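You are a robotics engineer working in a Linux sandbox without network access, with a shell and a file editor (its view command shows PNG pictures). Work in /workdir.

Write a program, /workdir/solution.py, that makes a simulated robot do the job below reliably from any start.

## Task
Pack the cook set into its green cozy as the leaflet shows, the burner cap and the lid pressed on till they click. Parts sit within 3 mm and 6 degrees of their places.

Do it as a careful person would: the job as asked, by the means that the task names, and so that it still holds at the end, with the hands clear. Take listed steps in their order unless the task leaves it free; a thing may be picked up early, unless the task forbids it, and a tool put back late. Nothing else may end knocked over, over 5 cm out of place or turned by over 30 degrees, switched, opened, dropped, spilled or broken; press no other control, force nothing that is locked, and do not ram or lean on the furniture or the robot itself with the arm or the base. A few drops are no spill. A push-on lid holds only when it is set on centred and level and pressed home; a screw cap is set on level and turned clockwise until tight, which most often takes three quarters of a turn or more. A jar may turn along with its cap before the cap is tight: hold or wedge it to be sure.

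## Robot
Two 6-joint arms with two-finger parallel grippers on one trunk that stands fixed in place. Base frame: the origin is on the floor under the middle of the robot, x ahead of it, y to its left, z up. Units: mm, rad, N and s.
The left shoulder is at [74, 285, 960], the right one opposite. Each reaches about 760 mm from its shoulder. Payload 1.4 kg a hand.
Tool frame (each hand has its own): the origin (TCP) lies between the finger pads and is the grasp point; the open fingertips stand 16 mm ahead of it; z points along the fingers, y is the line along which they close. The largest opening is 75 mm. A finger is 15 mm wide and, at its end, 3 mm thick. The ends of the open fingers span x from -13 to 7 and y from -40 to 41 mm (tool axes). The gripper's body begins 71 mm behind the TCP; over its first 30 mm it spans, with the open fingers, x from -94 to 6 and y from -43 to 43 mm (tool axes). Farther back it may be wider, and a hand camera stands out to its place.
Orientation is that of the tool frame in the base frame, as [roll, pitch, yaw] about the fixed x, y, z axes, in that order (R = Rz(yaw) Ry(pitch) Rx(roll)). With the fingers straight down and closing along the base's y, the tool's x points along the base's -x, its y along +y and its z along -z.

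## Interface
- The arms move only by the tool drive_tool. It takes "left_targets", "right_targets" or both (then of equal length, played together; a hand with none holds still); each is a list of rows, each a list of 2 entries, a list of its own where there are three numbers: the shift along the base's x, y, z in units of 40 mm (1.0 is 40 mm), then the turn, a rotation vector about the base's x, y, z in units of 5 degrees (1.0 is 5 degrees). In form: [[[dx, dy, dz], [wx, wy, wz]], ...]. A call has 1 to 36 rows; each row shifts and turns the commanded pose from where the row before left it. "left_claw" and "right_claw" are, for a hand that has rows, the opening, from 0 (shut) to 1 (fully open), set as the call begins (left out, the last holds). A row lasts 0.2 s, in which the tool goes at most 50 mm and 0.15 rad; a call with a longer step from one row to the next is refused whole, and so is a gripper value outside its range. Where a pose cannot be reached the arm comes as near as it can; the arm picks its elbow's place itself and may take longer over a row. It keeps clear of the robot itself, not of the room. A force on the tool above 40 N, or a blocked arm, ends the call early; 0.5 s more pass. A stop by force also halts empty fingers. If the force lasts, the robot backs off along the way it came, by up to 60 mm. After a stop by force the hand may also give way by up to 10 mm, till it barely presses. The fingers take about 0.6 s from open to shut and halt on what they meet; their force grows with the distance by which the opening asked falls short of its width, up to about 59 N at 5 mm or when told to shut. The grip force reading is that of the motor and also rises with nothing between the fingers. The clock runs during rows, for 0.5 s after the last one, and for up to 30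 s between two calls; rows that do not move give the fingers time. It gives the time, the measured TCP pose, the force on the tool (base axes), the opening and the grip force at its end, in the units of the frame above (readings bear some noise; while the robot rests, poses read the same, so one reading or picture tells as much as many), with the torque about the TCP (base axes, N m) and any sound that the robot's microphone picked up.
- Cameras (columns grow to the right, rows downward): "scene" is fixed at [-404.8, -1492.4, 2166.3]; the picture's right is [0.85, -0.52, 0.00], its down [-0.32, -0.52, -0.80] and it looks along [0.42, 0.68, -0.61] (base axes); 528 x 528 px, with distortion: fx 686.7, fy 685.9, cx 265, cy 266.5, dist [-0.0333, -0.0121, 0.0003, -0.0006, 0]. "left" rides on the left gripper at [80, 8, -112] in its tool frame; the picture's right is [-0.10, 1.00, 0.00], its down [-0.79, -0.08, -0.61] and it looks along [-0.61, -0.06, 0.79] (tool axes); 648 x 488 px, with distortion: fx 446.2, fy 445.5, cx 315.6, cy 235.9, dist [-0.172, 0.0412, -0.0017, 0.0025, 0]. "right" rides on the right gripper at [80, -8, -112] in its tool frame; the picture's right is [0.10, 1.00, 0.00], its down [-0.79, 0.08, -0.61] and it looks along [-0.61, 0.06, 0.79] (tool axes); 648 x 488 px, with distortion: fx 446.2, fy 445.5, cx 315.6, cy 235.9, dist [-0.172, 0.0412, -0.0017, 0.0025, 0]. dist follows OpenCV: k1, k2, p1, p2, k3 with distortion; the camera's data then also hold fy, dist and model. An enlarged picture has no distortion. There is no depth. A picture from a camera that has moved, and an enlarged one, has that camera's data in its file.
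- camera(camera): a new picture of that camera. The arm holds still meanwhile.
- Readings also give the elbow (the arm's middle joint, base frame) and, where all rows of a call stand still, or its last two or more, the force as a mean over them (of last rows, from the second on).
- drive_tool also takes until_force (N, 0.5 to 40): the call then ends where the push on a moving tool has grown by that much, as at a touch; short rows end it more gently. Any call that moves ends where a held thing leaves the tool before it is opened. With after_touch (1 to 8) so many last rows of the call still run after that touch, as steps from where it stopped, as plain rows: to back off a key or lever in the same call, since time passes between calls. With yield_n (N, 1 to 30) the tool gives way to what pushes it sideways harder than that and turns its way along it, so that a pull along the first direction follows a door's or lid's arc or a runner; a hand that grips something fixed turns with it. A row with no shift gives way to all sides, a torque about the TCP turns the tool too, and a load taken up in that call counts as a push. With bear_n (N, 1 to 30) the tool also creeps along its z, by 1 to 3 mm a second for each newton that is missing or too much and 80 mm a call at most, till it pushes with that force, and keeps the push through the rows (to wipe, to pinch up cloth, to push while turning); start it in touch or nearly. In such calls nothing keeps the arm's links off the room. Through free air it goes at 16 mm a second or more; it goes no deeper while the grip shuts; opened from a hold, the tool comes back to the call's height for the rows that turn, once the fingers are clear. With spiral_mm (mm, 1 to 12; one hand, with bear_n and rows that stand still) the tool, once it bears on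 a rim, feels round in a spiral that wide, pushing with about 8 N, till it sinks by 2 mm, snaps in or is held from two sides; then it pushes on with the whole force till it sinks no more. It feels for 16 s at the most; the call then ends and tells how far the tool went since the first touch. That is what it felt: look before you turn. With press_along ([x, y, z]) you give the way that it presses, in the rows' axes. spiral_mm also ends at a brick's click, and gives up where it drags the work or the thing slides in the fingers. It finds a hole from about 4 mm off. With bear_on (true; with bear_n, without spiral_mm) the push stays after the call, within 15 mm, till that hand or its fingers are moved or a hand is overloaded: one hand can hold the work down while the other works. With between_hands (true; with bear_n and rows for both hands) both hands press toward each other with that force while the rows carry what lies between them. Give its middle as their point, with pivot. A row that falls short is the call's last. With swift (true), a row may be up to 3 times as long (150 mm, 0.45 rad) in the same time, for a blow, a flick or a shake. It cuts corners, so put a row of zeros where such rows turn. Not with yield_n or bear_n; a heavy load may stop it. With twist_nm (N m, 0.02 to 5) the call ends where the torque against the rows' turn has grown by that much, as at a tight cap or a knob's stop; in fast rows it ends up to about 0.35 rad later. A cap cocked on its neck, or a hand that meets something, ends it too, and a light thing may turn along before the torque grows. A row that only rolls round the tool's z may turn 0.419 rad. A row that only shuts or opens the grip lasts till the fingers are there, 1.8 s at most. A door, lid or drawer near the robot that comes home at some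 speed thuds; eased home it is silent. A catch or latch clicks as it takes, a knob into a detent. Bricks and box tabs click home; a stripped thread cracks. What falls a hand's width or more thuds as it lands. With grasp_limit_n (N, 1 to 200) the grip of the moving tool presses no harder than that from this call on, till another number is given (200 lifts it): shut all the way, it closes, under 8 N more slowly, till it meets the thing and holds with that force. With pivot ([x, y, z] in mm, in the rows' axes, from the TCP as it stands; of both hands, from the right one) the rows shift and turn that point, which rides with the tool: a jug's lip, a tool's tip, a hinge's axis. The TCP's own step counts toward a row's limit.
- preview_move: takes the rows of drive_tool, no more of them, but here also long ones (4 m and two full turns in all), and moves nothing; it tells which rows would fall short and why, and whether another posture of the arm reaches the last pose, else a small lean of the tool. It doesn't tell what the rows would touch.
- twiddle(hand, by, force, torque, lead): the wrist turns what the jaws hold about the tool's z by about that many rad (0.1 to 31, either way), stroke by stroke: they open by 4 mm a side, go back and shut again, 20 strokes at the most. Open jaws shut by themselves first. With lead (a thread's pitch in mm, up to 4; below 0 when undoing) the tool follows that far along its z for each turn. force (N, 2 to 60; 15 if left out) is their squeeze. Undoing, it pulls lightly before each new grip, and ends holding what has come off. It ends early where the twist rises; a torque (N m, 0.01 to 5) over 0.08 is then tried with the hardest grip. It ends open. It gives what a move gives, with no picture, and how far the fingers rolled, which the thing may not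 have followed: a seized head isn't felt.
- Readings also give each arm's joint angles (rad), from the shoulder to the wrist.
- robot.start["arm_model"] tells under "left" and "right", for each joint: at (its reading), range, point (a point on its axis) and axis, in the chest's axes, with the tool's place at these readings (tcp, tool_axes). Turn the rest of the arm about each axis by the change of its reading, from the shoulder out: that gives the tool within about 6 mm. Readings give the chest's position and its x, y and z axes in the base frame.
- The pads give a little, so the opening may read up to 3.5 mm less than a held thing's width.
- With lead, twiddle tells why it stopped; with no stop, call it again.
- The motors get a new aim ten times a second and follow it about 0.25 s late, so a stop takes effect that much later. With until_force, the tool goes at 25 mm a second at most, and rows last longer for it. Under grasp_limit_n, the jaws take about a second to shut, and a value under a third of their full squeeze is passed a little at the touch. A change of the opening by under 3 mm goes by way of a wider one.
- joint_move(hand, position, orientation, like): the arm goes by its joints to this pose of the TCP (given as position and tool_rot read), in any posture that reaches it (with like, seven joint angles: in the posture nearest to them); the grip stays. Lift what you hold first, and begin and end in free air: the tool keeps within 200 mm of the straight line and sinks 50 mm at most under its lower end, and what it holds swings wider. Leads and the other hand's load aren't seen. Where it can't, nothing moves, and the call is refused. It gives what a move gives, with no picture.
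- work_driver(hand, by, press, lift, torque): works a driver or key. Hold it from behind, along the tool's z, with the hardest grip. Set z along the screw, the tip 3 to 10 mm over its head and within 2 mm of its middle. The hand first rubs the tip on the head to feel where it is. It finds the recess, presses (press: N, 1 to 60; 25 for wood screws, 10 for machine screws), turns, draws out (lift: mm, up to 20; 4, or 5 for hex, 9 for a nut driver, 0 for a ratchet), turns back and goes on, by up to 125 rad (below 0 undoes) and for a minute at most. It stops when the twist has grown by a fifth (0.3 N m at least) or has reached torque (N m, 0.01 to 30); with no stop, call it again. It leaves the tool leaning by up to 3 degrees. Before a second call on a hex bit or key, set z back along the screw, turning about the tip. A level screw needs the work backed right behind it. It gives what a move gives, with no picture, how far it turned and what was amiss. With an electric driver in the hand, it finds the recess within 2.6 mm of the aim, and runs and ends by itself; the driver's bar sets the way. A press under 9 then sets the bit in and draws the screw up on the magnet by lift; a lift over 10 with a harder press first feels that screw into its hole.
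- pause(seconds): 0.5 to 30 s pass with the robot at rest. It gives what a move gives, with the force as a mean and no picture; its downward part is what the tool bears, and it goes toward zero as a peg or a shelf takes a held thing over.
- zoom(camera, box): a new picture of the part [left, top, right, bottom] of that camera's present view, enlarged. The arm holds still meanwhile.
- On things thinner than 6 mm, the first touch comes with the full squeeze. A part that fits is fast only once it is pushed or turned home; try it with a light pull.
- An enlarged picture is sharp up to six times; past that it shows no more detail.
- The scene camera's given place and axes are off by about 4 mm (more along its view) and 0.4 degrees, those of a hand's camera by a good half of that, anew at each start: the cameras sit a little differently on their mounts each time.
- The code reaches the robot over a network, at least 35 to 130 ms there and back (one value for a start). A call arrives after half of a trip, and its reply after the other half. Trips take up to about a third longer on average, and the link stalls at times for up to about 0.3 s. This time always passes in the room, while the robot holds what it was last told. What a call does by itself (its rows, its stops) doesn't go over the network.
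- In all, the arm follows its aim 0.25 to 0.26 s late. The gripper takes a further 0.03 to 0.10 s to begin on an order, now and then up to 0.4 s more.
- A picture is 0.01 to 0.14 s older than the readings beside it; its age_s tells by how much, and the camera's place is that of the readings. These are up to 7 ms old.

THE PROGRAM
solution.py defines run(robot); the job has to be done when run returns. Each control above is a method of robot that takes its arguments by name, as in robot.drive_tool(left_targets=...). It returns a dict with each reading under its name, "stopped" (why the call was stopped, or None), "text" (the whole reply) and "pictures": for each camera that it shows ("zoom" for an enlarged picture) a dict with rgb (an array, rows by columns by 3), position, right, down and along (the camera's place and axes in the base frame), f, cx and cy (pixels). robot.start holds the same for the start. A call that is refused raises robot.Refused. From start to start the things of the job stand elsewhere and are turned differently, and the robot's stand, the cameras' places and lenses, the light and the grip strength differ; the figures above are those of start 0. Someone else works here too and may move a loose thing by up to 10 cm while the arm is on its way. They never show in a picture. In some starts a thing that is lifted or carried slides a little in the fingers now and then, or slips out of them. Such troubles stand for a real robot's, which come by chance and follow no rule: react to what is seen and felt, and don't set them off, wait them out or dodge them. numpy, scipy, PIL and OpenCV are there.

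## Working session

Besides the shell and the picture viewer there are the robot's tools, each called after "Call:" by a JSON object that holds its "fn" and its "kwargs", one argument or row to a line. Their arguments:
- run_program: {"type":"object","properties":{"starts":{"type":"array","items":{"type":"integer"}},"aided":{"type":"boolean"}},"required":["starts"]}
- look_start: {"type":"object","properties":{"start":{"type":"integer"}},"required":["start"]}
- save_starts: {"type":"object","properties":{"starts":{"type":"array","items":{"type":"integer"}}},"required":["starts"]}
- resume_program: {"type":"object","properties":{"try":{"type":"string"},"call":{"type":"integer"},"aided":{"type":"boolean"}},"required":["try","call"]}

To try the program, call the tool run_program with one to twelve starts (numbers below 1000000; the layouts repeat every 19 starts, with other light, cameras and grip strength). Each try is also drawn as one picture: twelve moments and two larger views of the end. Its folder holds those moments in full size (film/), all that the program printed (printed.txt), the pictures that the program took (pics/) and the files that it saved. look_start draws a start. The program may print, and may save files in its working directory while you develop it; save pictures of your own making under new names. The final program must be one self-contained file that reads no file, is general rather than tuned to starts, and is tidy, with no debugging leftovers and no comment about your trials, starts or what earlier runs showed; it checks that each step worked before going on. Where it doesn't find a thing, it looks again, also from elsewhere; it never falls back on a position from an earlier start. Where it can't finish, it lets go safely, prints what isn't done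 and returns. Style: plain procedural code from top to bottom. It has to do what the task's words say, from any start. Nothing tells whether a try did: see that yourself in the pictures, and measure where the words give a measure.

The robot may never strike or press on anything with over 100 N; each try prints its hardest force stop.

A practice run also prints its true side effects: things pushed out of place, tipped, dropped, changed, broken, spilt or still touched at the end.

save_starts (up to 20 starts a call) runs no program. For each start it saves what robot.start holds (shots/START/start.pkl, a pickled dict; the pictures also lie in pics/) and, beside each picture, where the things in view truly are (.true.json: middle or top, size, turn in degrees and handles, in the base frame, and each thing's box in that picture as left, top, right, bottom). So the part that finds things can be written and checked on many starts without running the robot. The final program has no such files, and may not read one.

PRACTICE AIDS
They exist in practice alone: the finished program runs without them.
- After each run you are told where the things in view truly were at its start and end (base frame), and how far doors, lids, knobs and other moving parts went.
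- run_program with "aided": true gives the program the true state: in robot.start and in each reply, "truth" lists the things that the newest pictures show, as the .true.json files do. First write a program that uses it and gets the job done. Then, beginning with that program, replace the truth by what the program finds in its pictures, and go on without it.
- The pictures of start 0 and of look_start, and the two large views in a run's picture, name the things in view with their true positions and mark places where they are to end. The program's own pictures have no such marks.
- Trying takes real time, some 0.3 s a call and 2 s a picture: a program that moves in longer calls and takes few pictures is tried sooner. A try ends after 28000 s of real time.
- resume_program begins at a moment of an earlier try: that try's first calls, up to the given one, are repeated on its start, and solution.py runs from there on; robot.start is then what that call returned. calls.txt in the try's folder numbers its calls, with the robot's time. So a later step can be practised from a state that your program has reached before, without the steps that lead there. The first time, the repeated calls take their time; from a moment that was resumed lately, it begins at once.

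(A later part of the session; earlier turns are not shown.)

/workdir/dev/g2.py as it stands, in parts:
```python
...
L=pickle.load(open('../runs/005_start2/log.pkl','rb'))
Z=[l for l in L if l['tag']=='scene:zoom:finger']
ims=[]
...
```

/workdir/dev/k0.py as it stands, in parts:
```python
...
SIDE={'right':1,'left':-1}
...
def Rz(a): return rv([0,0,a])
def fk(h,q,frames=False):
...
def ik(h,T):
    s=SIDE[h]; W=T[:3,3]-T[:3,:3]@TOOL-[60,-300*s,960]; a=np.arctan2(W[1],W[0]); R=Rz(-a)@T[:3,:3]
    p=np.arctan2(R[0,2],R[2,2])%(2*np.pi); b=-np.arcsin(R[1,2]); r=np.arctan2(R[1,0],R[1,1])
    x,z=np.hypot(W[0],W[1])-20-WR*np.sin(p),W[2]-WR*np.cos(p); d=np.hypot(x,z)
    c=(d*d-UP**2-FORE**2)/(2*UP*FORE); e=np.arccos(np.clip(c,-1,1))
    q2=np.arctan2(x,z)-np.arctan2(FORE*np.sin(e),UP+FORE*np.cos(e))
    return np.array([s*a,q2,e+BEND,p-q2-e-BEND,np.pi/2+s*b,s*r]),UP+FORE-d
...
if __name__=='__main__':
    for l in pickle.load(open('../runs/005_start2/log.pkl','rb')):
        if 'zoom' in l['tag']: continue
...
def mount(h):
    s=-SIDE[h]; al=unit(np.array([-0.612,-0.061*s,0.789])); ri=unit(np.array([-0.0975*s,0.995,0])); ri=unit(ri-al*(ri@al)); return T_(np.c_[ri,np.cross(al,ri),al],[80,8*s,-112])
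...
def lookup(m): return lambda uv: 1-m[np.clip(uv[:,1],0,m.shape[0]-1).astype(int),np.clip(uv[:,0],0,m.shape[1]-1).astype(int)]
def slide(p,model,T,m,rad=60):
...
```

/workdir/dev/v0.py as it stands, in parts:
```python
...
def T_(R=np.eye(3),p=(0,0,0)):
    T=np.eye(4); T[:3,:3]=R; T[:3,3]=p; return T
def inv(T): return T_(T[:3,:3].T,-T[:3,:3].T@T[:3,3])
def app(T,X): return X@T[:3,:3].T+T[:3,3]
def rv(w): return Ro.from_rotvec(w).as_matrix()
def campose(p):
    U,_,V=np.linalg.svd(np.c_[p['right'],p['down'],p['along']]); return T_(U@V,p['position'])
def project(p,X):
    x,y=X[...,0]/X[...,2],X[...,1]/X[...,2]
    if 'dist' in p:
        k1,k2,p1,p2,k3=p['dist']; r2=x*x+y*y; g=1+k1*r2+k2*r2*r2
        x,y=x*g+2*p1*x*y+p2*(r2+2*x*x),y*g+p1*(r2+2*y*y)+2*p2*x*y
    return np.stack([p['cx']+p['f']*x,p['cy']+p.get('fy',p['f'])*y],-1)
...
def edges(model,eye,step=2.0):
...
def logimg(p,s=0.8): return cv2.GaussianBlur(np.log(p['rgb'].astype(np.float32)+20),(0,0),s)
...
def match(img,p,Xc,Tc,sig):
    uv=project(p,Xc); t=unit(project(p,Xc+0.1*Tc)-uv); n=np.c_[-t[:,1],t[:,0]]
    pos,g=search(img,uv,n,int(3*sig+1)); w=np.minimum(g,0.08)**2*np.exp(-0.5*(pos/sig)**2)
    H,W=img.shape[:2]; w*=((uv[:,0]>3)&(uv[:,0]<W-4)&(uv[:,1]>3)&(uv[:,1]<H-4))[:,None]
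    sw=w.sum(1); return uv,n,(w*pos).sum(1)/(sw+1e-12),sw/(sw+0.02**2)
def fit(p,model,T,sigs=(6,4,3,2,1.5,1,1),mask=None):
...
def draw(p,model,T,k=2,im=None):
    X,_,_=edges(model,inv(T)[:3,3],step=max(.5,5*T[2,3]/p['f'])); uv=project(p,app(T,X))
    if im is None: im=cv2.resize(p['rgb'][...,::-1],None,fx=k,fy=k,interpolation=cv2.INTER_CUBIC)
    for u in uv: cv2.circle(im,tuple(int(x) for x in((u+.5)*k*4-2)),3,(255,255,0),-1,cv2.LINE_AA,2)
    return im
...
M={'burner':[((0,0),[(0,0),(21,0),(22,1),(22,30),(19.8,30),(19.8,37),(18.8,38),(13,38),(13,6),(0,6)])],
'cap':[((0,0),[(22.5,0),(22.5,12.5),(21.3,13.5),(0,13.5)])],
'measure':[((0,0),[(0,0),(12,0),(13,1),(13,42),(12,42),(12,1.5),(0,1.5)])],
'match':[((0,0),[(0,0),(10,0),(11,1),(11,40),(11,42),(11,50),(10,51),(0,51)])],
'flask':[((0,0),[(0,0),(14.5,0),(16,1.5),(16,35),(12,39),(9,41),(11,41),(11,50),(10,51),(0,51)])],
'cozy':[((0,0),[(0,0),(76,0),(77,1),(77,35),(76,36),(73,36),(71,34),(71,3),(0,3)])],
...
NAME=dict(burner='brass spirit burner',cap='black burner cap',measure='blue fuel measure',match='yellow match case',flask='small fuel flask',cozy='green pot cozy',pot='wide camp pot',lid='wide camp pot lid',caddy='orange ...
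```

View /workdir/dev/m.png

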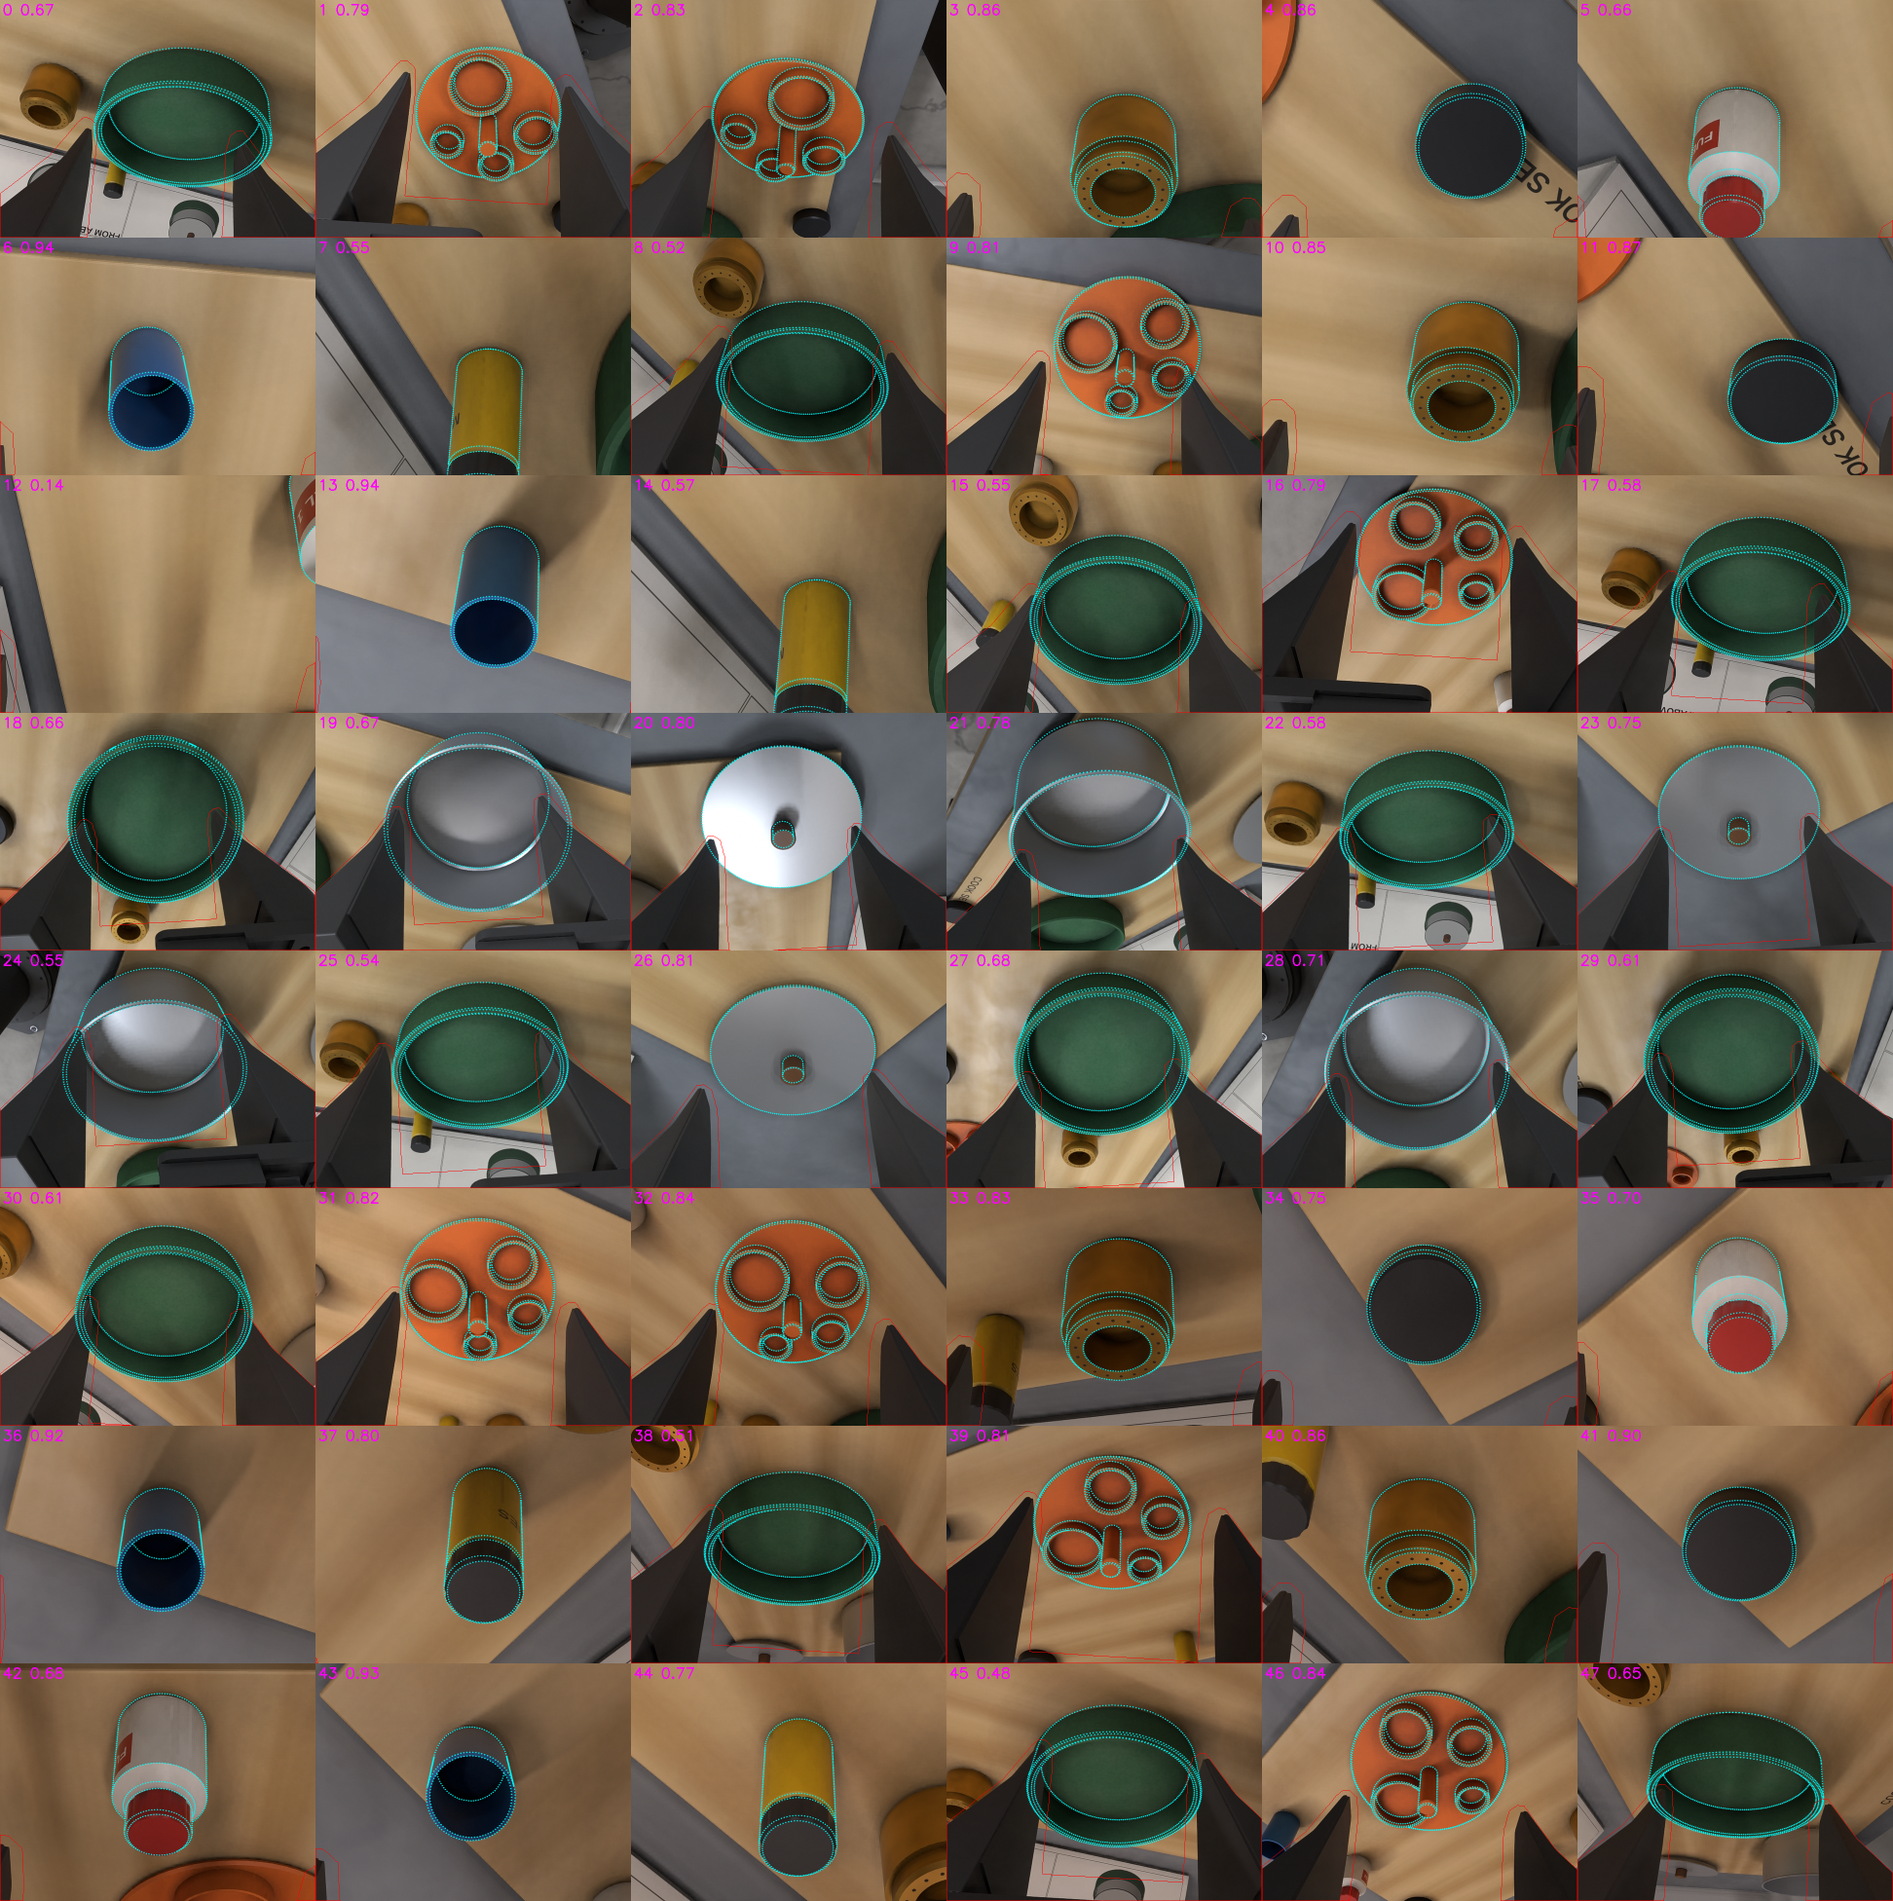

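```bash
cd /workdir/dev; cat > c2.py <<'E'
from k0 import *
import sys
D=pickle.load(open('D.pkl','rb'))
L=pickle.load(open('../runs/005_start2/log.pkl','rb')); tr={t['name']:t for l in L for t in l['truth']}
M['caddy']=[((0,0),[(65.5,0),(65.5,1.3),(64.5,2),(7,2),(7,51.3),(6.3,52),(0,52)])]+[((x,y),[(ro,2),(ro,14),(ro-1.5,14),(ro-2.8,12),(ro-2.8,2)]) for x,y,ro in((-36,0,25.4),(17,40,19),(44,0,16.4),(13,-40,14.5))]
M['match']=[((0,0),[(0,0),(10,0),(11,1),(11,40.5),(10,41.5),(11,42),(11,50),(10,51),(0,51)])]
M['flask']=[((0,0),[(0,0),(14.5,0),(16,1.5),(16,35),(11,39.5),(11,50),(10,51),(0,51)])]
M['lid']=[((0,0),[(0,0),(67,0),(67,8),(71.5,8),(71.5,9.5),(9,9.5),(9,24),(8,25),(0,25)])]
M['pot']=[((0,0),[(0,0),(67,0),(69,2),(69,64),(70,65.9),(67.5,66),(67.5,3.5),(65.5,1.5),(0,1.5)])]
FIX=dict(burner=[2],cap=[0],measure=[2],match=[2],flask=[2],cozy=[2],pot=[4],lid=[4],caddy=[0])
def shape_fit(n,obs):
    model=[(np.array(c,float),np.array(p,float)) for c,p in M[n]]; m0=[(c.copy(),p.copy()) for c,p in model]
    off=np.cumsum([0]+[2+2*len(p) for c,p in model]); N=off[-1]
    vec=lambda m: np.concatenate([np.r_[c,p.ravel()] for c,p in m])
    for sig in(3,2,2,1.5,1.5,1.2,1,1,1,1,1,1):
        A=np.zeros((N,N)); b=np.zeros(N); back=[]
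        for o in obs:
            p,T=o['p'],o['T']; X,Tn,ids=edges(model,inv(T)[:3,3],step=4*T[2,3]/p['f']); Xc=app(T,X)
            uv,nn,d,w=match(o['img'],p,Xc,Tn@T[:3,:3].T,sig); w=w*o['mask'](uv); c=Xc.mean(0)
            G=np.stack([((project(p,Xc+0.01*e)-uv)*nn).sum(1)/0.01 for e in np.eye(3)],1); Go=G@T[:3,:3]
            Jp=np.c_[G,np.cross(Xc-c,G)]; Js=np.zeros((len(X),N)); li,i=ids[:,0].astype(int),ids[:,1].astype(int); s,a=ids[:,2],ids[:,3]; k=np.arange(len(X))
            gr=Go[:,0]*np.cos(a)+Go[:,1]*np.sin(a); base=off[li]
            Js[k,base]=Go[:,0]; Js[k,base+1]=Go[:,1]; Js[k,base+2+2*i]=gr*(1-s); Js[k,base+3+2*i]=Go[:,2]*(1-s)
            q=s>0; Js[k[q],(base+4+2*i)[q]]=(gr*s)[q]; Js[k[q],(base+5+2*i)[q]]=(Go[:,2]*s)[q]
            P=np.linalg.inv(Jp.T@(Jp*w[:,None])+np.diag([1,1,1,400,400,400])*.5); B=Jp.T@(Js*w[:,None]); g=Jp.T@(w*d)
            A+=Js.T@(Js*w[:,None])-B.T@P@B; b+=Js.T@(w*d)-B.T@P@g; back.append((P,B,g,c)); o['s']=w.mean()
        pri=np.full(N,10.); pri[:2]=1e8; pri[2+2*FIX[n][0]]=1e8
        v=vec(model); v0=vec(m0)
        for li,(c,p) in enumerate(m0):
            for i in range(len(p)):
                if p[i,0]==0: pri[off[li]+2+2*i]=1e8
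            for i in range(len(p)-1):
                for ax in(0,1):
                    e=np.zeros(N); e[off[li]+2+2*i+ax]=1; e[off[li]+4+2*i+ax]=-1
                    wt=1e8 if p[i,ax]==p[i+1,ax] else (300 if np.linalg.norm(p[i]-p[i+1])<3.5 else 0)
                    A+=wt*np.outer(e,e); b+=wt*e*(e@(v0-v))
            if li:
                for i,j in((0,3),(4,3)):
                    e=np.zeros(N); e[off[li]+3+2*i]=1; e[3+2*j]=-1; A+=1e8*np.outer(e,e); b+=1e8*e*(e@(v0-v))
        top=np.argmax(m0[0][1][:,1]); pri[3+2*top]=1e8
        if n=='caddy': pri[off[1]+1]=1e8
        x=np.linalg.solve(A+np.diag(pri),b+pri*(v0-v)); v=v+x
        model=[(v[off[l]:off[l]+2],v[off[l]+2:off[l+1]].reshape(-1,2)) for l in range(len(model))]
        for (c,p),(c0,p0) in zip(model,m0):
            p[p0[:,0]==0,0]=0
            for i in range(len(p)-1):
                for ax in(0,1):
                    if p0[i,ax]==p0[i+1,ax]: p[i+1,ax]=p[i,ax]
        for o,(P,B,g,c) in zip(obs,back):
            y=P@(g-B@x); o['T']=T_(rv(y[3:]),c+y[:3]-rv(y[3:])@c)@o['T']
    return model
ims=[]; OUT={}
for n in M:
    obs=[dict(p=d['pz'],T=d['Tz'],mask=lookup(d['mz']),img=logimg(d['pz'])) for d in D if d['n']==n and d['s']>0.45]
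    l=[l for l in L if l['tag']=='scene:zoom:'+NAME[n]][0]; p=l['pic']; t=tr[NAME[n]]
    if n not in('flask','lid'):
        T=inv(campose(p))@T_(Rz(np.radians(t['yaw'])),t['centre'][:2]+[749]); T=slide(p,M[n],T,np.zeros((528,528)),40); T,_=fit(p,M[n],T)
        obs.append(dict(p=p,T=T,mask=lambda uv:1,img=logimg(p)))
    model=shape_fit(n,obs); OUT[n]=model
    print(n,len(obs),np.round([o['s'] for o in obs],2))
    for c,p in model: print('   ',c.round(1).tolist(),[tuple(x) for x in p.round(1).tolist()])
    o=obs[-1]; im=draw(o['p'],model,o['T'],2); ims.append(cv2.resize(im[:,:im.shape[0]] if im.shape[0]==im.shape[1] else im[:,160:-160],(640,640),interpolation=cv2.INTER_AREA))
cv2.imwrite('m.png',np.vstack([np.hstack(ims[i:i+3]) for i in range(0,9,3)])); pickle.dump(OUT,open('M.pkl','wb'))
E
time python3 c2.py
```

```text
burner 7 [0.92 0.91 0.91 0.92 0.92 0.91 0.9 ]
    [-0.0, 0.0] [(0.0, 0.3), (21.1, 0.3), (22.0, 1.6), (22.0, 30.0), (19.6, 30.0), (19.6, 36.1), (18.5, 38.0), (13.0, 38.0), (13.0, 6.2), (0.0, 6.2)]
cap 7 [0.89 0.9  0.77 0.92 0.89 0.92 0.92]
    [0.0, 0.0] [(22.5, -0.2), (22.5, 11.9), (21.2, 13.5), (0.0, 13.5)]
measure 7 [0.94 0.94 0.92 0.93 0.94 0.94 0.94]
    [0.0, -0.0] [(0.0, 0.2), (11.9, 0.2), (13.0, 1.1), (13.0, 42.0), (12.0, 42.0), (12.0, 1.9), (0.0, 1.9)]
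match 7 [0.48 0.54 0.88 0.87 0.61 0.89 0.87]
    [-0.0, -0.0] [(0.0, -0.1), (9.9, -0.1), (11.0, 0.8), (11.0, 40.4), (10.0, 40.9), (11.0, 40.8), (11.0, 50.1), (10.4, 51.0), (0.0, 51.0)]
flask 5 [0.86 0.92 0.89 0.91 0.9 ]
    [-0.0, 0.0] [(0.0, 0.3), (14.5, 0.3), (16.0, 1.9), (16.0, 33.9), (10.4, 39.7), (10.4, 50.0), (9.7, 51.0), (0.0, 51.0)]
cozy 27 [0.78 0.58 0.61 0.67 0.71 0.68 0.63 0.75 0.68 0.7  0.6  0.51 0.77 0.59
 0.49 0.68 0.75 0.7  0.78 0.82 0.68 0.7  0.74 0.53 0.57 0.75 0.77]
    [0.0, -0.0] [(0.0, 1.4), (76.0, 1.4), (77.0, 2.7), (77.0, 34.1), (75.5, 36.0), (73.0, 36.0), (72.9, 36.0), (72.9, 2.7), (0.0, 2.7)]
pot 13 [0.65 0.78 0.56 0.75 0.76 0.77 0.64 0.61 0.62 0.74 0.64 0.6  0.9 ]
    [0.0, -0.0] [(0.0, 1.6), (66.3, 1.6), (68.7, 3.4), (68.7, 64.6), (70.0, 66.3), (67.4, 66.0), (67.4, 2.6), (65.9, 1.6), (0.0, 1.6)]
lid 9 [0.85 0.83 0.88 0.81 0.77 0.71 0.83 0.87 0.86]
    [0.0, -0.0] [(0.0, 0.0), (67.0, 0.0), (67.0, 6.8), (71.5, 6.8), (71.5, 7.7), (10.7, 7.7), (10.7, 23.7), (9.7, 25.0), (0.0, 25.0)]
caddy 13 [0.87 0.9  0.87 0.88 0.91 0.93 0.9  0.93 0.84 0.93 0.88 0.91 0.91]
    [0.0, 0.0] [(65.5, 0.6), (65.5, 1.8), (65.4, 2.4), (6.9, 2.4), (6.9, 51.0), (6.4, 52.0), (0.0, 52.0)]
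    [-35.9, -0.0] [(25.5, 2.4), (25.5, 15.4), (24.0, 15.4), (22.8, 12.8), (22.8, 2.4)]
    [18.1, 38.0] [(19.5, 2.4), (19.5, 15.2), (18.0, 15.2), (16.8, 12.7), (16.8, 2.4)]
    [44.1, -3.9] [(16.5, 2.4), (16.5, 15.2), (15.0, 15.2), (13.7, 12.8), (13.7, 2.4)]
    [10.1, -42.0] [(14.5, 2.4), (14.5, 15.3), (13.0, 15.3), (11.7, 13.0), (11.7, 2.4)]
real	0m8.399s
user	0m9.395s
sys	0m0.710s
```

View /workdir/dev/m.png

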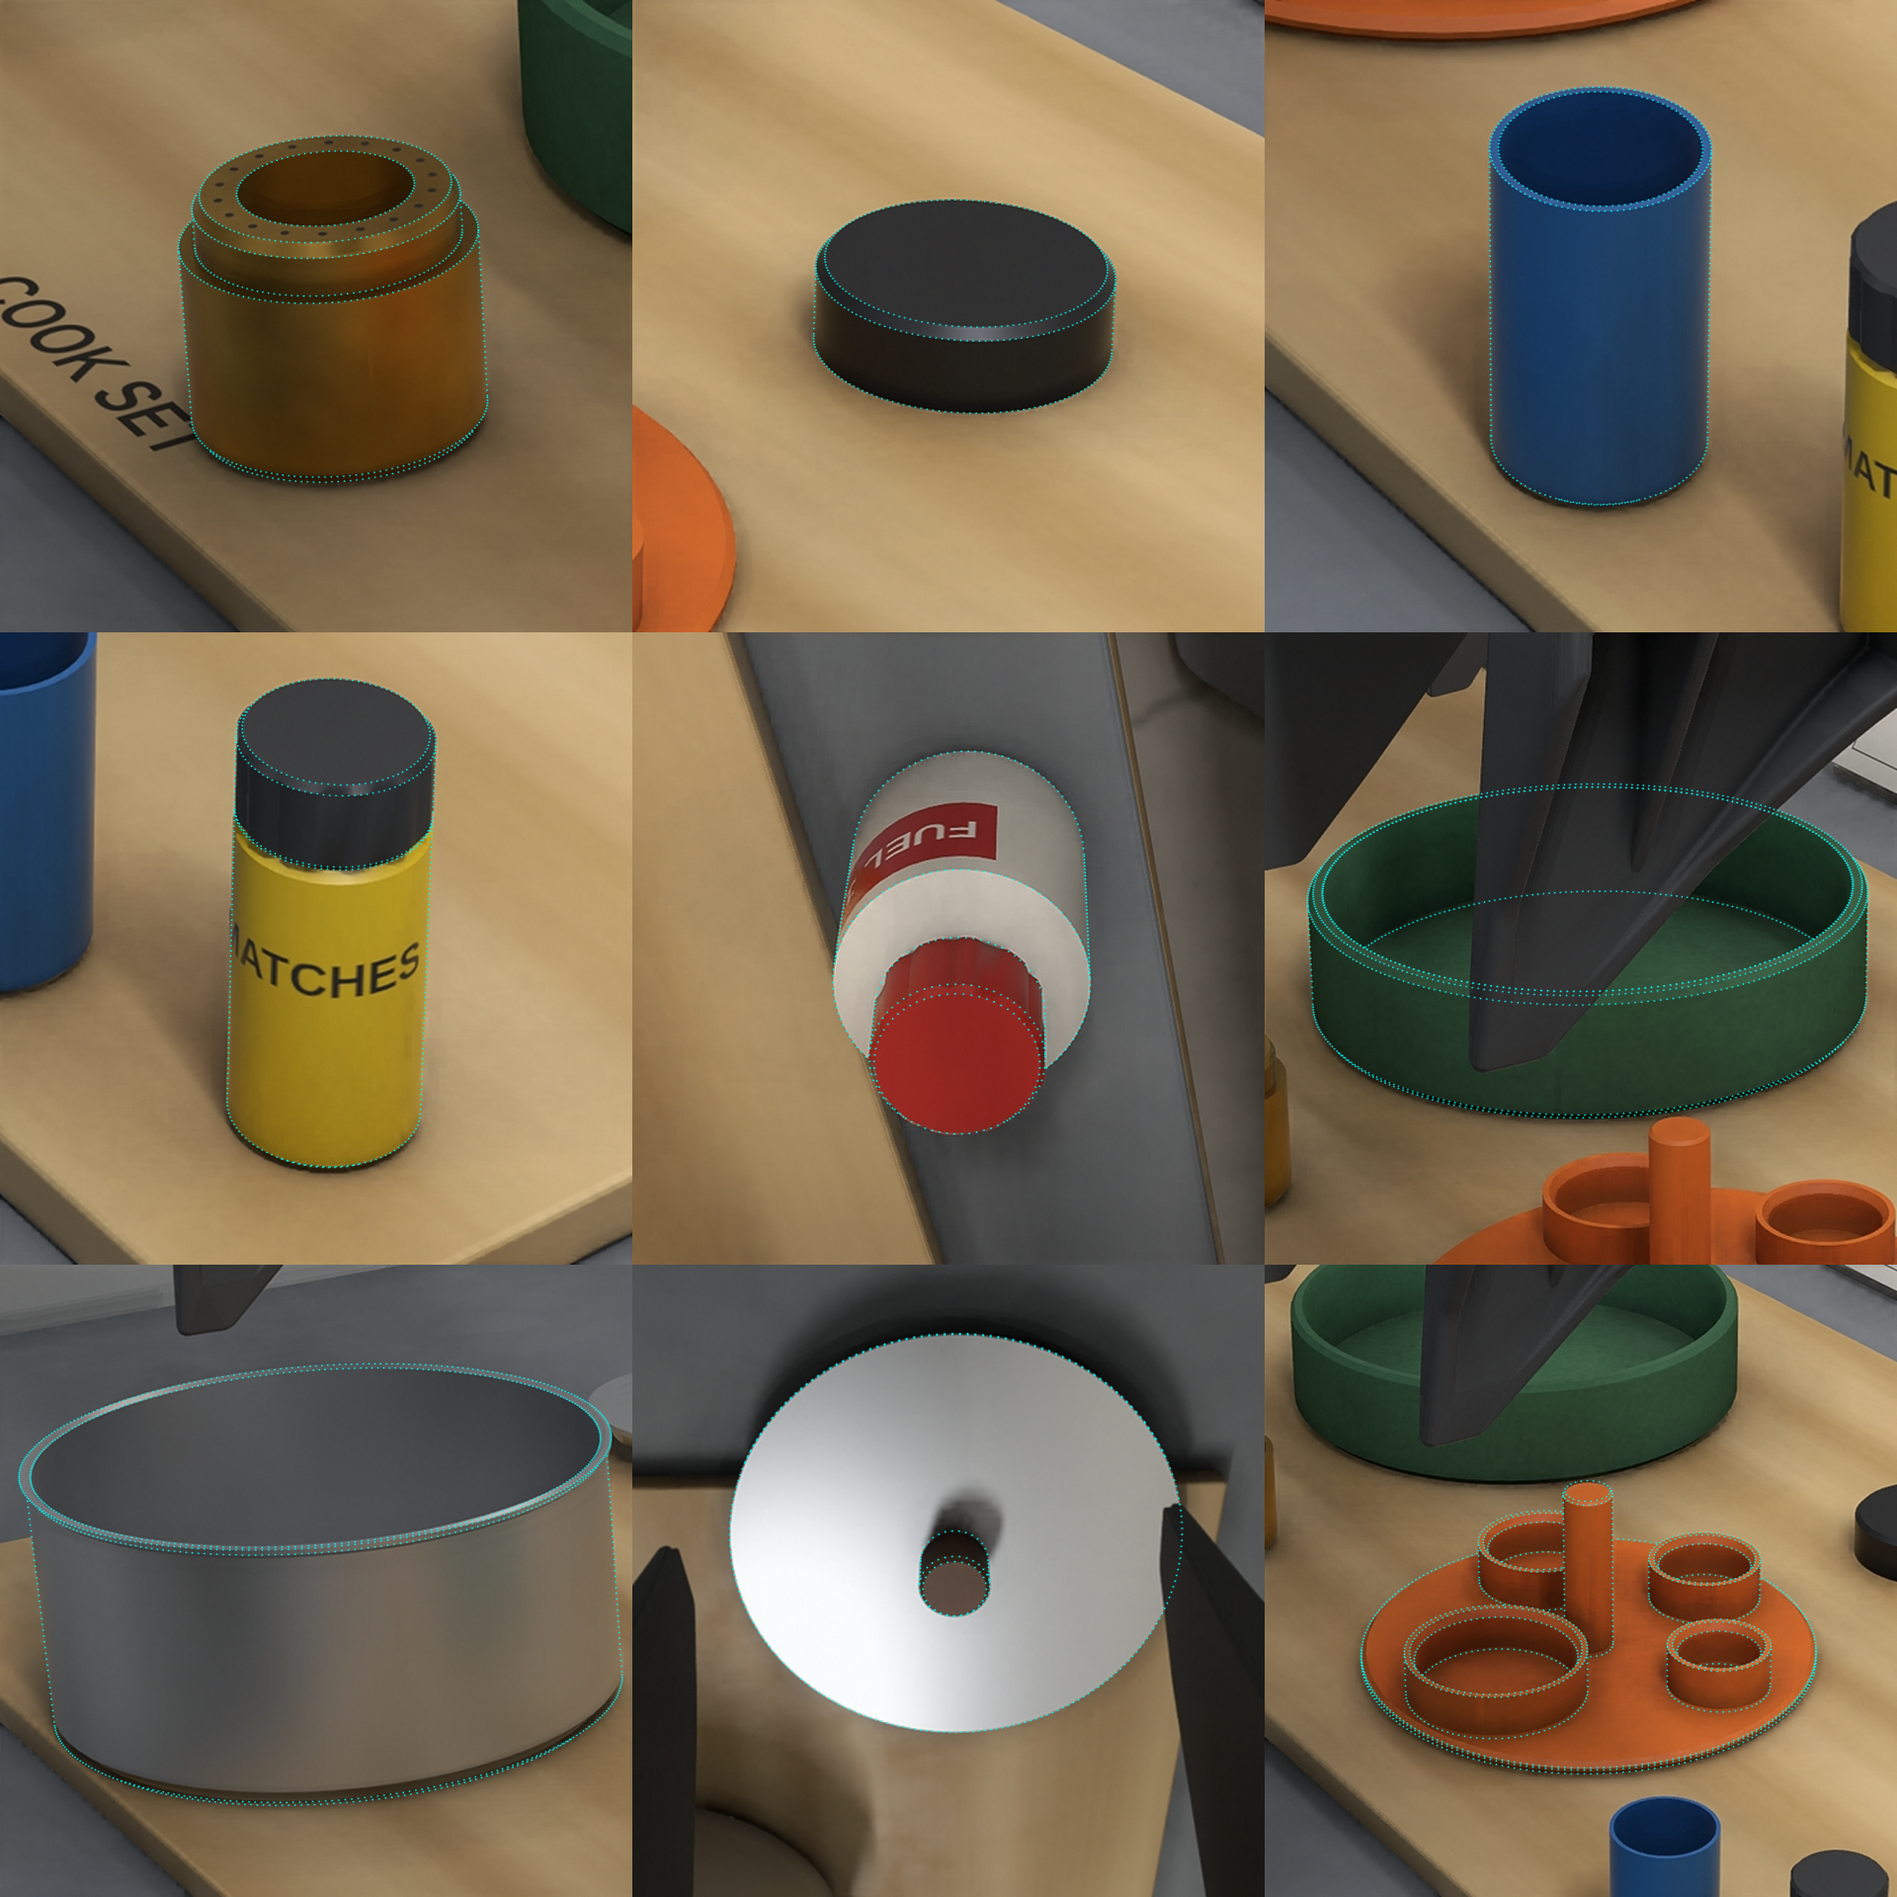

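```bash
cd /workdir/dev; cat >> k0.py <<'E'
def well(x,y,r): return ((x,y),[(r+3.5,2.4),(r+3.5,15.3),(r+2,15.3),(r+0.75,12.8),(r+0.75,2.4)])
M={'burner':[((0,0),[(0,0.2),(21,0.2),(22,1.5),(22,30),(19.6,30),(19.6,36.1),(18.5,38),(13,38),(13,6),(0,6)])],
'cap':[((0,0),[(22.5,-0.1),(22.5,11.9),(21.2,13.5),(0,13.5)])],
'measure':[((0,0),[(0,0.1),(12,0.1),(13,1.1),(13,42),(12,42),(12,1.9),(0,1.9)])],
'match':[((0,0),[(0,0),(10,0),(11,0.9),(11,40.7),(11,50.1),(10.4,51),(0,51)])],
'flask':[((0,0),[(0,0.2),(14.5,0.2),(16,1.8),(16,33.9),(10.4,39.7),(10.4,50),(9.7,51),(0,51)])],
'cozy':[((0,0),[(76,1.4),(77,2.7),(77,34.1),(75.5,36),(73,36),(73,2.8),(0,2.8)])],
'pot':[((0,0),[(66.3,1.6),(68.7,3.4),(68.7,64.6),(70,66.2),(67.4,66),(67.4,2.6),(65.9,1.6),(0,1.6)])],
'lid':[((0,0),[(67,0),(67,6.8),(71.5,6.8),(71.5,7.7),(10.7,7.7),(10.7,23.7),(9.7,25),(0,25)])],
'caddy':[((0,0),[(65.5,0.6),(65.5,2.3),(7,2.4),(7,51),(6.4,52),(0,52)]),well(-36,0,22),well(18,38,16),well(44,-4,13),well(10,-42,11)]}
E
cat > c3.py <<'E'
from k0 import *
from scipy.optimize import least_squares
import os
D=pickle.load(open('D.pkl','rb'))
if 'T2' not in D[0]:
    for d in D: d['T2'],d['s2']=fit(d['pz'],M[d['n']],d['Tz'],(2,1.5,1,1,1),lookup(d['mz']))
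    pickle.dump(D,open('D.pkl','wb'))
MASS=[(1,1.47,(0,0,130)),(2,0.98,(0,0,130)),(3,0.47,(0,0,50)),(4,0.4,(0,0,10)),(5,0.7,(5,0,70))]
def gravity(h,q):
    T,F=fk(h,q,True); s=SIDE[h]; ax=[s*F[0][:3,2],F[1][:3,1],F[2][:3,1],F[3][:3,1],s*F[4][:3,0],s*F[5][:3,2]]; tau=np.zeros(6)
    for k,m,c in MASS:
        for j in range(k+1): tau[j]+=ax[j]@np.cross(app(F[k],np.array(c,float))-F[j][:3,3],[0,0,-9.81e-3*m])
    return tau
np.set_printoptions(linewidth=200,suppress=True,precision=2)
if __name__=='__main__':
  for run in('006_start4','006_start12','006_start6'):
    for h in SIDE:
        O=[d for d in D if d['run']==run and d['h']==h and d['s2']>0.45 and not d['t']['tilt'] and not(d['n']=='flask' and run=='006_start4')]
        for d in O: d['q']=ik(h,campose(d['pz'])@inv(mount(h)))[0]; d['tau']=gravity(h,d['q'])
        def res(x,show=False):
            out=[]
            for d in O:
                q=d['q']+np.radians(x[:6]+x[6:12]*d['tau']+x[18:24]*np.tanh(d['tau']/0.05))
                C=fk(h,q)@mount(h)@T_(rv(np.radians(x[15:18])),x[12:15]); W=C@d['T2']
                big=d['n'] in('cozy','caddy','pot','lid')
                yaw=np.degrees(np.arctan2(*(W[:3,:3]@d['W'][:3,:3].T)[[1,0],0])) if d['n']=='caddy' else 0
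                e=np.r_[W[:3,3]-d['W'][:3,3],np.degrees(W[:2,2]),yaw]
                if show: print('   %-8s'%d['n'],e,d['tau'])
                out+=list(e/[1,1,1,.3,.3,.5]*(1 if big else .5))
            return np.r_[out,x/pri]
        for name,pri in(('none',np.full(24,1e-4)),('offs',np.r_[[3]*6,[1e-4]*6,[2.5]*3,[.3]*3,[1e-4]*6]),('sag',np.r_[[3]*6,1e-4,.3,.3,1,1,1,[2.5]*3,[.3]*3,[1e-4]*6]),('sag+lash',np.r_[[3]*6,1e-4,.3,.3,1,1,1,[2.5]*3,[.3]*3,1e-4,1e-4,1e-4,1,1,1])):
            r=least_squares(res,np.zeros(24)); e=r.fun[:-24].reshape(-1,6)
            print(run,h,name,len(O),'rms',np.sqrt((e**2).mean(0))*[1,1,1,.3,.3,.5], '' if name=='none' else f'off {r.x[:6]} sag {r.x[7:12]} mnt {r.x[12:18]} lash {r.x[21:]}')
        if run=='006_start12': res(r.x,True)
E
time python3 c3.py
```

```text
006_start4 right none 16 rms [ 2.7  15.26  6.16  0.74  3.44  0.57] 
006_start4 right offs 16 rms [0.99 1.85 1.09 0.37 0.49 0.12] off [ 0.13  1.66 -2.02  3.29  3.04 -0.62] sag [-0.  0.  0.  0.  0.] mnt [-1.78  1.23  0.51  0.28  0.07  0.11] lash [0. 0. 0.]
006_start4 right sag 16 rms [0.67 1.75 0.57 0.28 0.43 0.1 ] off [ 0.11  2.5  -1.97  3.69  2.95 -0.67] sag [-0.08 -0.13  1.38  0.64 -0.  ] mnt [-1.72 -0.72  2.03  0.23 -0.01  0.05] lash [-0.  0. -0.]
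006_start4 right sag+lash 16 rms [0.69 1.75 0.57 0.27 0.43 0.1 ] off [ 0.11  2.48 -2.01  3.74  2.94 -0.67] sag [-0.08 -0.12  1.41  0.32 -0.  ] mnt [-1.71 -0.87  2.25  0.22 -0.01  0.05] lash [-0.01  0.06 -0.01]
006_start4 left none 12 rms [6.25 4.12 4.96 1.72 0.83 0.  ] 
006_start4 left offs 12 rms [1.56 0.86 0.71 0.32 0.19 0.  ] off [-0.3  -0.55  1.19 -1.98 -1.07 -1.49] sag [ 0.  0.  0.  0. -0.] mnt [-0.91  4.39 -3.96 -0.1   0.43  0.39] lash [ 0.  0. -0.]
006_start4 left sag 12 rms [0.88 0.98 0.63 0.31 0.15 0.  ] off [-0.26 -1.72  1.04 -1.42 -0.98 -1.54] sag [ 0.07 -0.01  1.08  0.72  0.  ] mnt [-0.64  2.09 -0.95 -0.04  0.32  0.29] lash [0. 0. 0.]
006_start4 left sag+lash 12 rms [0.87 0.96 0.62 0.32 0.15 0.  ] off [-0.27 -1.74  1.21 -1.39 -0.96 -1.62] sag [ 0.07 -0.05  0.82  0.26 -0.  ] mnt [-0.66  1.97 -0.79 -0.04  0.3   0.28] lash [0.09 0.09 0.  ]
006_start12 right none 18 rms [1.14 2.39 2.52 1.04 0.61 0.64] 
006_start12 right offs 18 rms [0.99 0.94 0.68 0.79 0.51 0.09] off [-0.63  0.52 -0.17  0.29 -0.64  0.6 ] sag [ 0.  0.  0. -0.  0.] mnt [ 0.18  2.69  2.01  0.17 -0.12 -0.1 ] lash [ 0. -0.  0.]
006_start12 right sag 18 rms [0.46 0.76 0.6  0.77 0.49 0.08] off [-0.65  0.13 -0.94  0.4  -0.7   0.63] sag [ 0.    0.15  1.12 -0.3   0.  ] mnt [ 0.16  1.36  3.77  0.28 -0.22 -0.18] lash [ 0. -0.  0.]
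006_start12 right sag+lash 18 rms [0.46 0.75 0.59 0.77 0.49 0.08] off [-0.65  0.14 -0.88  0.4  -0.69  0.64] sag [ 0.    0.14  0.96 -0.31  0.  ] mnt [ 0.17  1.39  3.72  0.29 -0.22 -0.17] lash [ 0.04 -0.    0.  ]
   cozy     [-0.39  0.64  0.43  0.14  0.16  0.  ] [ 0.   12.    5.34  0.2   0.    0.  ]
   caddy    [-0.46 -0.37  1.    0.31  0.13  0.03] [ 0.    8.25  4.78 -0.16  0.01  0.  ]
   caddy    [0.43 0.22 0.67 0.04 0.11 0.3 ] [ 0.    8.14  4.87 -0.09 -0.01 -0.  ]
   burner   [-0.56 -0.6  -0.51  0.38  0.23  0.  ] [ 0.   11.63  5.37  0.31 -0.12 -0.  ]
   cap      [-0.98 -1.13 -0.95 -6.22  3.49  0.  ] [ 0.   12.12  5.09 -0.04  0.02  0.  ]
   flask    [-1.22 -0.47 -0.37  0.24  0.59  0.  ] [ 0.    8.77  4.76 -0.03 -0.02  0.  ]
   measure  [ 0.11 -0.46 -0.49  0.21 -0.22  0.  ] [ 0.    5.8   4.52 -0.06  0.07  0.  ]
   match    [ 0.08 -0.98 -2.03  0.53 -0.42  0.  ] [ 0.   12.72  5.11  0.06 -0.08 -0.  ]
   cozy     [-0.92  1.73 -0.29  0.05 -0.15  0.  ] [ 0.   10.79  5.3   0.31  0.09  0.  ]
   caddy    [-0.23  0.77  0.5   0.45 -0.11 -0.03] [ 0.    7.39  4.87 -0.04  0.04 -0.  ]
   burner   [-0.58 -1.91 -0.91  0.17  0.28  0.  ] [ 0.   11.34  5.43  0.43  0.06  0.  ]
   cap      [-0.9  -2.59 -1.69  0.24  0.05  0.  ] [ 0.   11.38  5.06 -0.    0.02 -0.  ]
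   flask    [-0.65 -1.72 -0.43 -0.08  0.34  0.  ] [ 0.    7.95  4.67 -0.01  0.16 -0.  ]
   measure  [-0.9  -0.77 -0.47  0.3   0.12  0.  ] [ 0.    7.18  4.35 -0.18  0.07 -0.  ]
   match    [-1.14  1.04 -2.5   0.63  0.72  0.  ] [ 0.   11.84  5.41  0.29  0.03  0.  ]
   cozy     [ 0.68 -0.8  -0.08 -0.48 -0.9   0.  ] [ 0.   10.93  5.3   0.28 -0.05 -0.  ]
   caddy    [-0.02  0.55  0.51  0.46 -0.2  -0.11] [ 0.    7.85  4.97  0.03 -0.03  0.  ]
   cozy     [ 0.57 -0.68  0.07  0.08 -0.13  0.  ] [ 0.   10.71  5.32  0.39  0.2   0.  ]
006_start12 left none 9 rms [2.18 9.45 2.1  1.06 2.03 0.  ] 
006_start12 left offs 9 rms [1.57 2.24 0.91 0.58 0.42 0.  ] off [ 0.03  0.45 -0.53  1.11  1.64  1.41] sag [-0. -0.  0.  0.  0.] mnt [-0.03  0.74  0.74  0.01 -0.05 -0.05] lash [0. 0. 0.]
006_start12 left sag 9 rms [1.13 1.98 0.83 0.39 0.41 0.  ] off [ 0.07  0.71 -1.37  1.8   1.63  1.27] sag [-0.03  0.03  2.    0.73  0.  ] mnt [ 0.19 -1.02  2.77 -0.06 -0.   -0.03] lash [0. 0. 0.]
006_start12 left sag+lash 9 rms [1.09 1.98 0.88 0.36 0.33 0.  ] off [ 0.08  0.7  -1.03  2.03  1.62  1.38] sag [-0.03 -0.07  0.64 -0.86  0.  ] mnt [ 0.1  -1.44  3.32 -0.06 -0.01 -0.03] lash [0.31 0.25 0.  ]
   cozy     [-1.18 -3.72 -0.43  0.1   0.45  0.  ] [0.   9.5  5.06 0.13 0.04 0.  ]
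   pot      [-0.05  3.3  -0.34 -0.14 -0.01  0.  ] [ 0.    5.26  4.78 -0.05  0.09  0.  ]
   pot      [ 0.12 -0.19  1.48 -0.31 -0.01  0.  ] [ 0.    5.48  4.88 -0.04 -0.04  0.  ]
   cozy     [ 1.63 -1.87 -1.89 -0.93 -0.4   0.  ] [ 0.    8.27  4.96  0.25 -0.06  0.  ]
   pot      [-0.45 -0.16  0.18 -0.1  -0.08  0.  ] [ 0.    4.96  4.49 -0.01 -0.14 -0.  ]
   cozy     [ 0.83  1.54 -0.25  0.2   0.41  0.  ] [ 0.   11.54  4.96 -0.16  0.14 -0.  ]
   cozy     [-0.98  1.07  0.71  0.22  0.43  0.  ] [ 0.   10.74  5.13  0.    0.07 -0.  ]
   pot      [-1.71  1.82 -0.35  0.2   0.15  0.  ] [0.   3.22 4.75 0.28 0.09 0.  ]
   cozy     [-1.34  0.53  0.31  0.23  0.52  0.  ] [ 0.   10.79  5.12 -0.01  0.09 -0.  ]
006_start6 right none 18 rms [4.03 2.46 4.41 1.53 1.34 1.49] 
006_start6 right offs 18 rms [1.41 0.91 2.61 0.56 1.26 0.08] off [ 0.02 -0.76  2.33 -2.95 -0.03  3.18] sag [ 0.  0.  0. -0. -0.] mnt [ 1.22  2.53  1.43  0.27 -0.59 -0.48] lash [ 0. -0. -0.]
006_start6 right sag 18 rms [1.14 0.92 2.53 0.52 1.24 0.1 ] off [-0.02 -2.03  1.23 -3.3  -0.05  3.08] sag [ 0.07  0.37  0.   -1.13 -0.  ] mnt [ 0.98  2.87  2.88  0.45 -0.54 -0.43] lash [-0. -0. -0.]
006_start6 right sag+lash 18 rms [1.21 1.   2.51 0.51 1.22 0.1 ] off [-0.03 -2.1   1.28 -3.27 -0.09  3.06] sag [ 0.07  0.35  0.67 -0.82 -0.  ] mnt [ 0.99  2.76  2.89  0.47 -0.57 -0.45] lash [-0.19 -0.04 -0.  ]
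006_start6 left none 11 rms [1.59 4.18 3.21 1.39 0.83 0.  ] 
006_start6 left offs 11 rms [1.28 2.95 2.54 0.24 0.38 0.  ] off [-0.26  1.38 -0.7   0.56 -0.61 -1.24] sag [-0.  0.  0.  0. -0.] mnt [ 2.43  3.98 -1.62 -0.01 -0.12 -0.17] lash [ 0.  0. -0.]
006_start6 left sag 11 rms [1.3  2.6  1.26 0.18 0.35 0.  ] off [-0.3   3.27 -2.22  1.55 -0.7  -1.95] sag [-0.18  0.09  1.26  1.35  0.  ] mnt [ 2.64  1.25  0.27 -0.17 -0.04 -0.11] lash [0. 0. 0.]
006_start6 left sag+lash 11 rms [1.08 2.58 1.25 0.2  0.31 0.  ] off [-0.3   3.12 -2.15  1.74 -0.76 -1.7 ] sag [-0.18  0.04  0.39 -0.21  0.  ] mnt [ 2.62  0.38  1.26 -0.12  0.   -0.08] lash [ 0.29  0.26 -0.  ]
real	0m14.794s
user	0m14.140s
sys	0m0.690s
```

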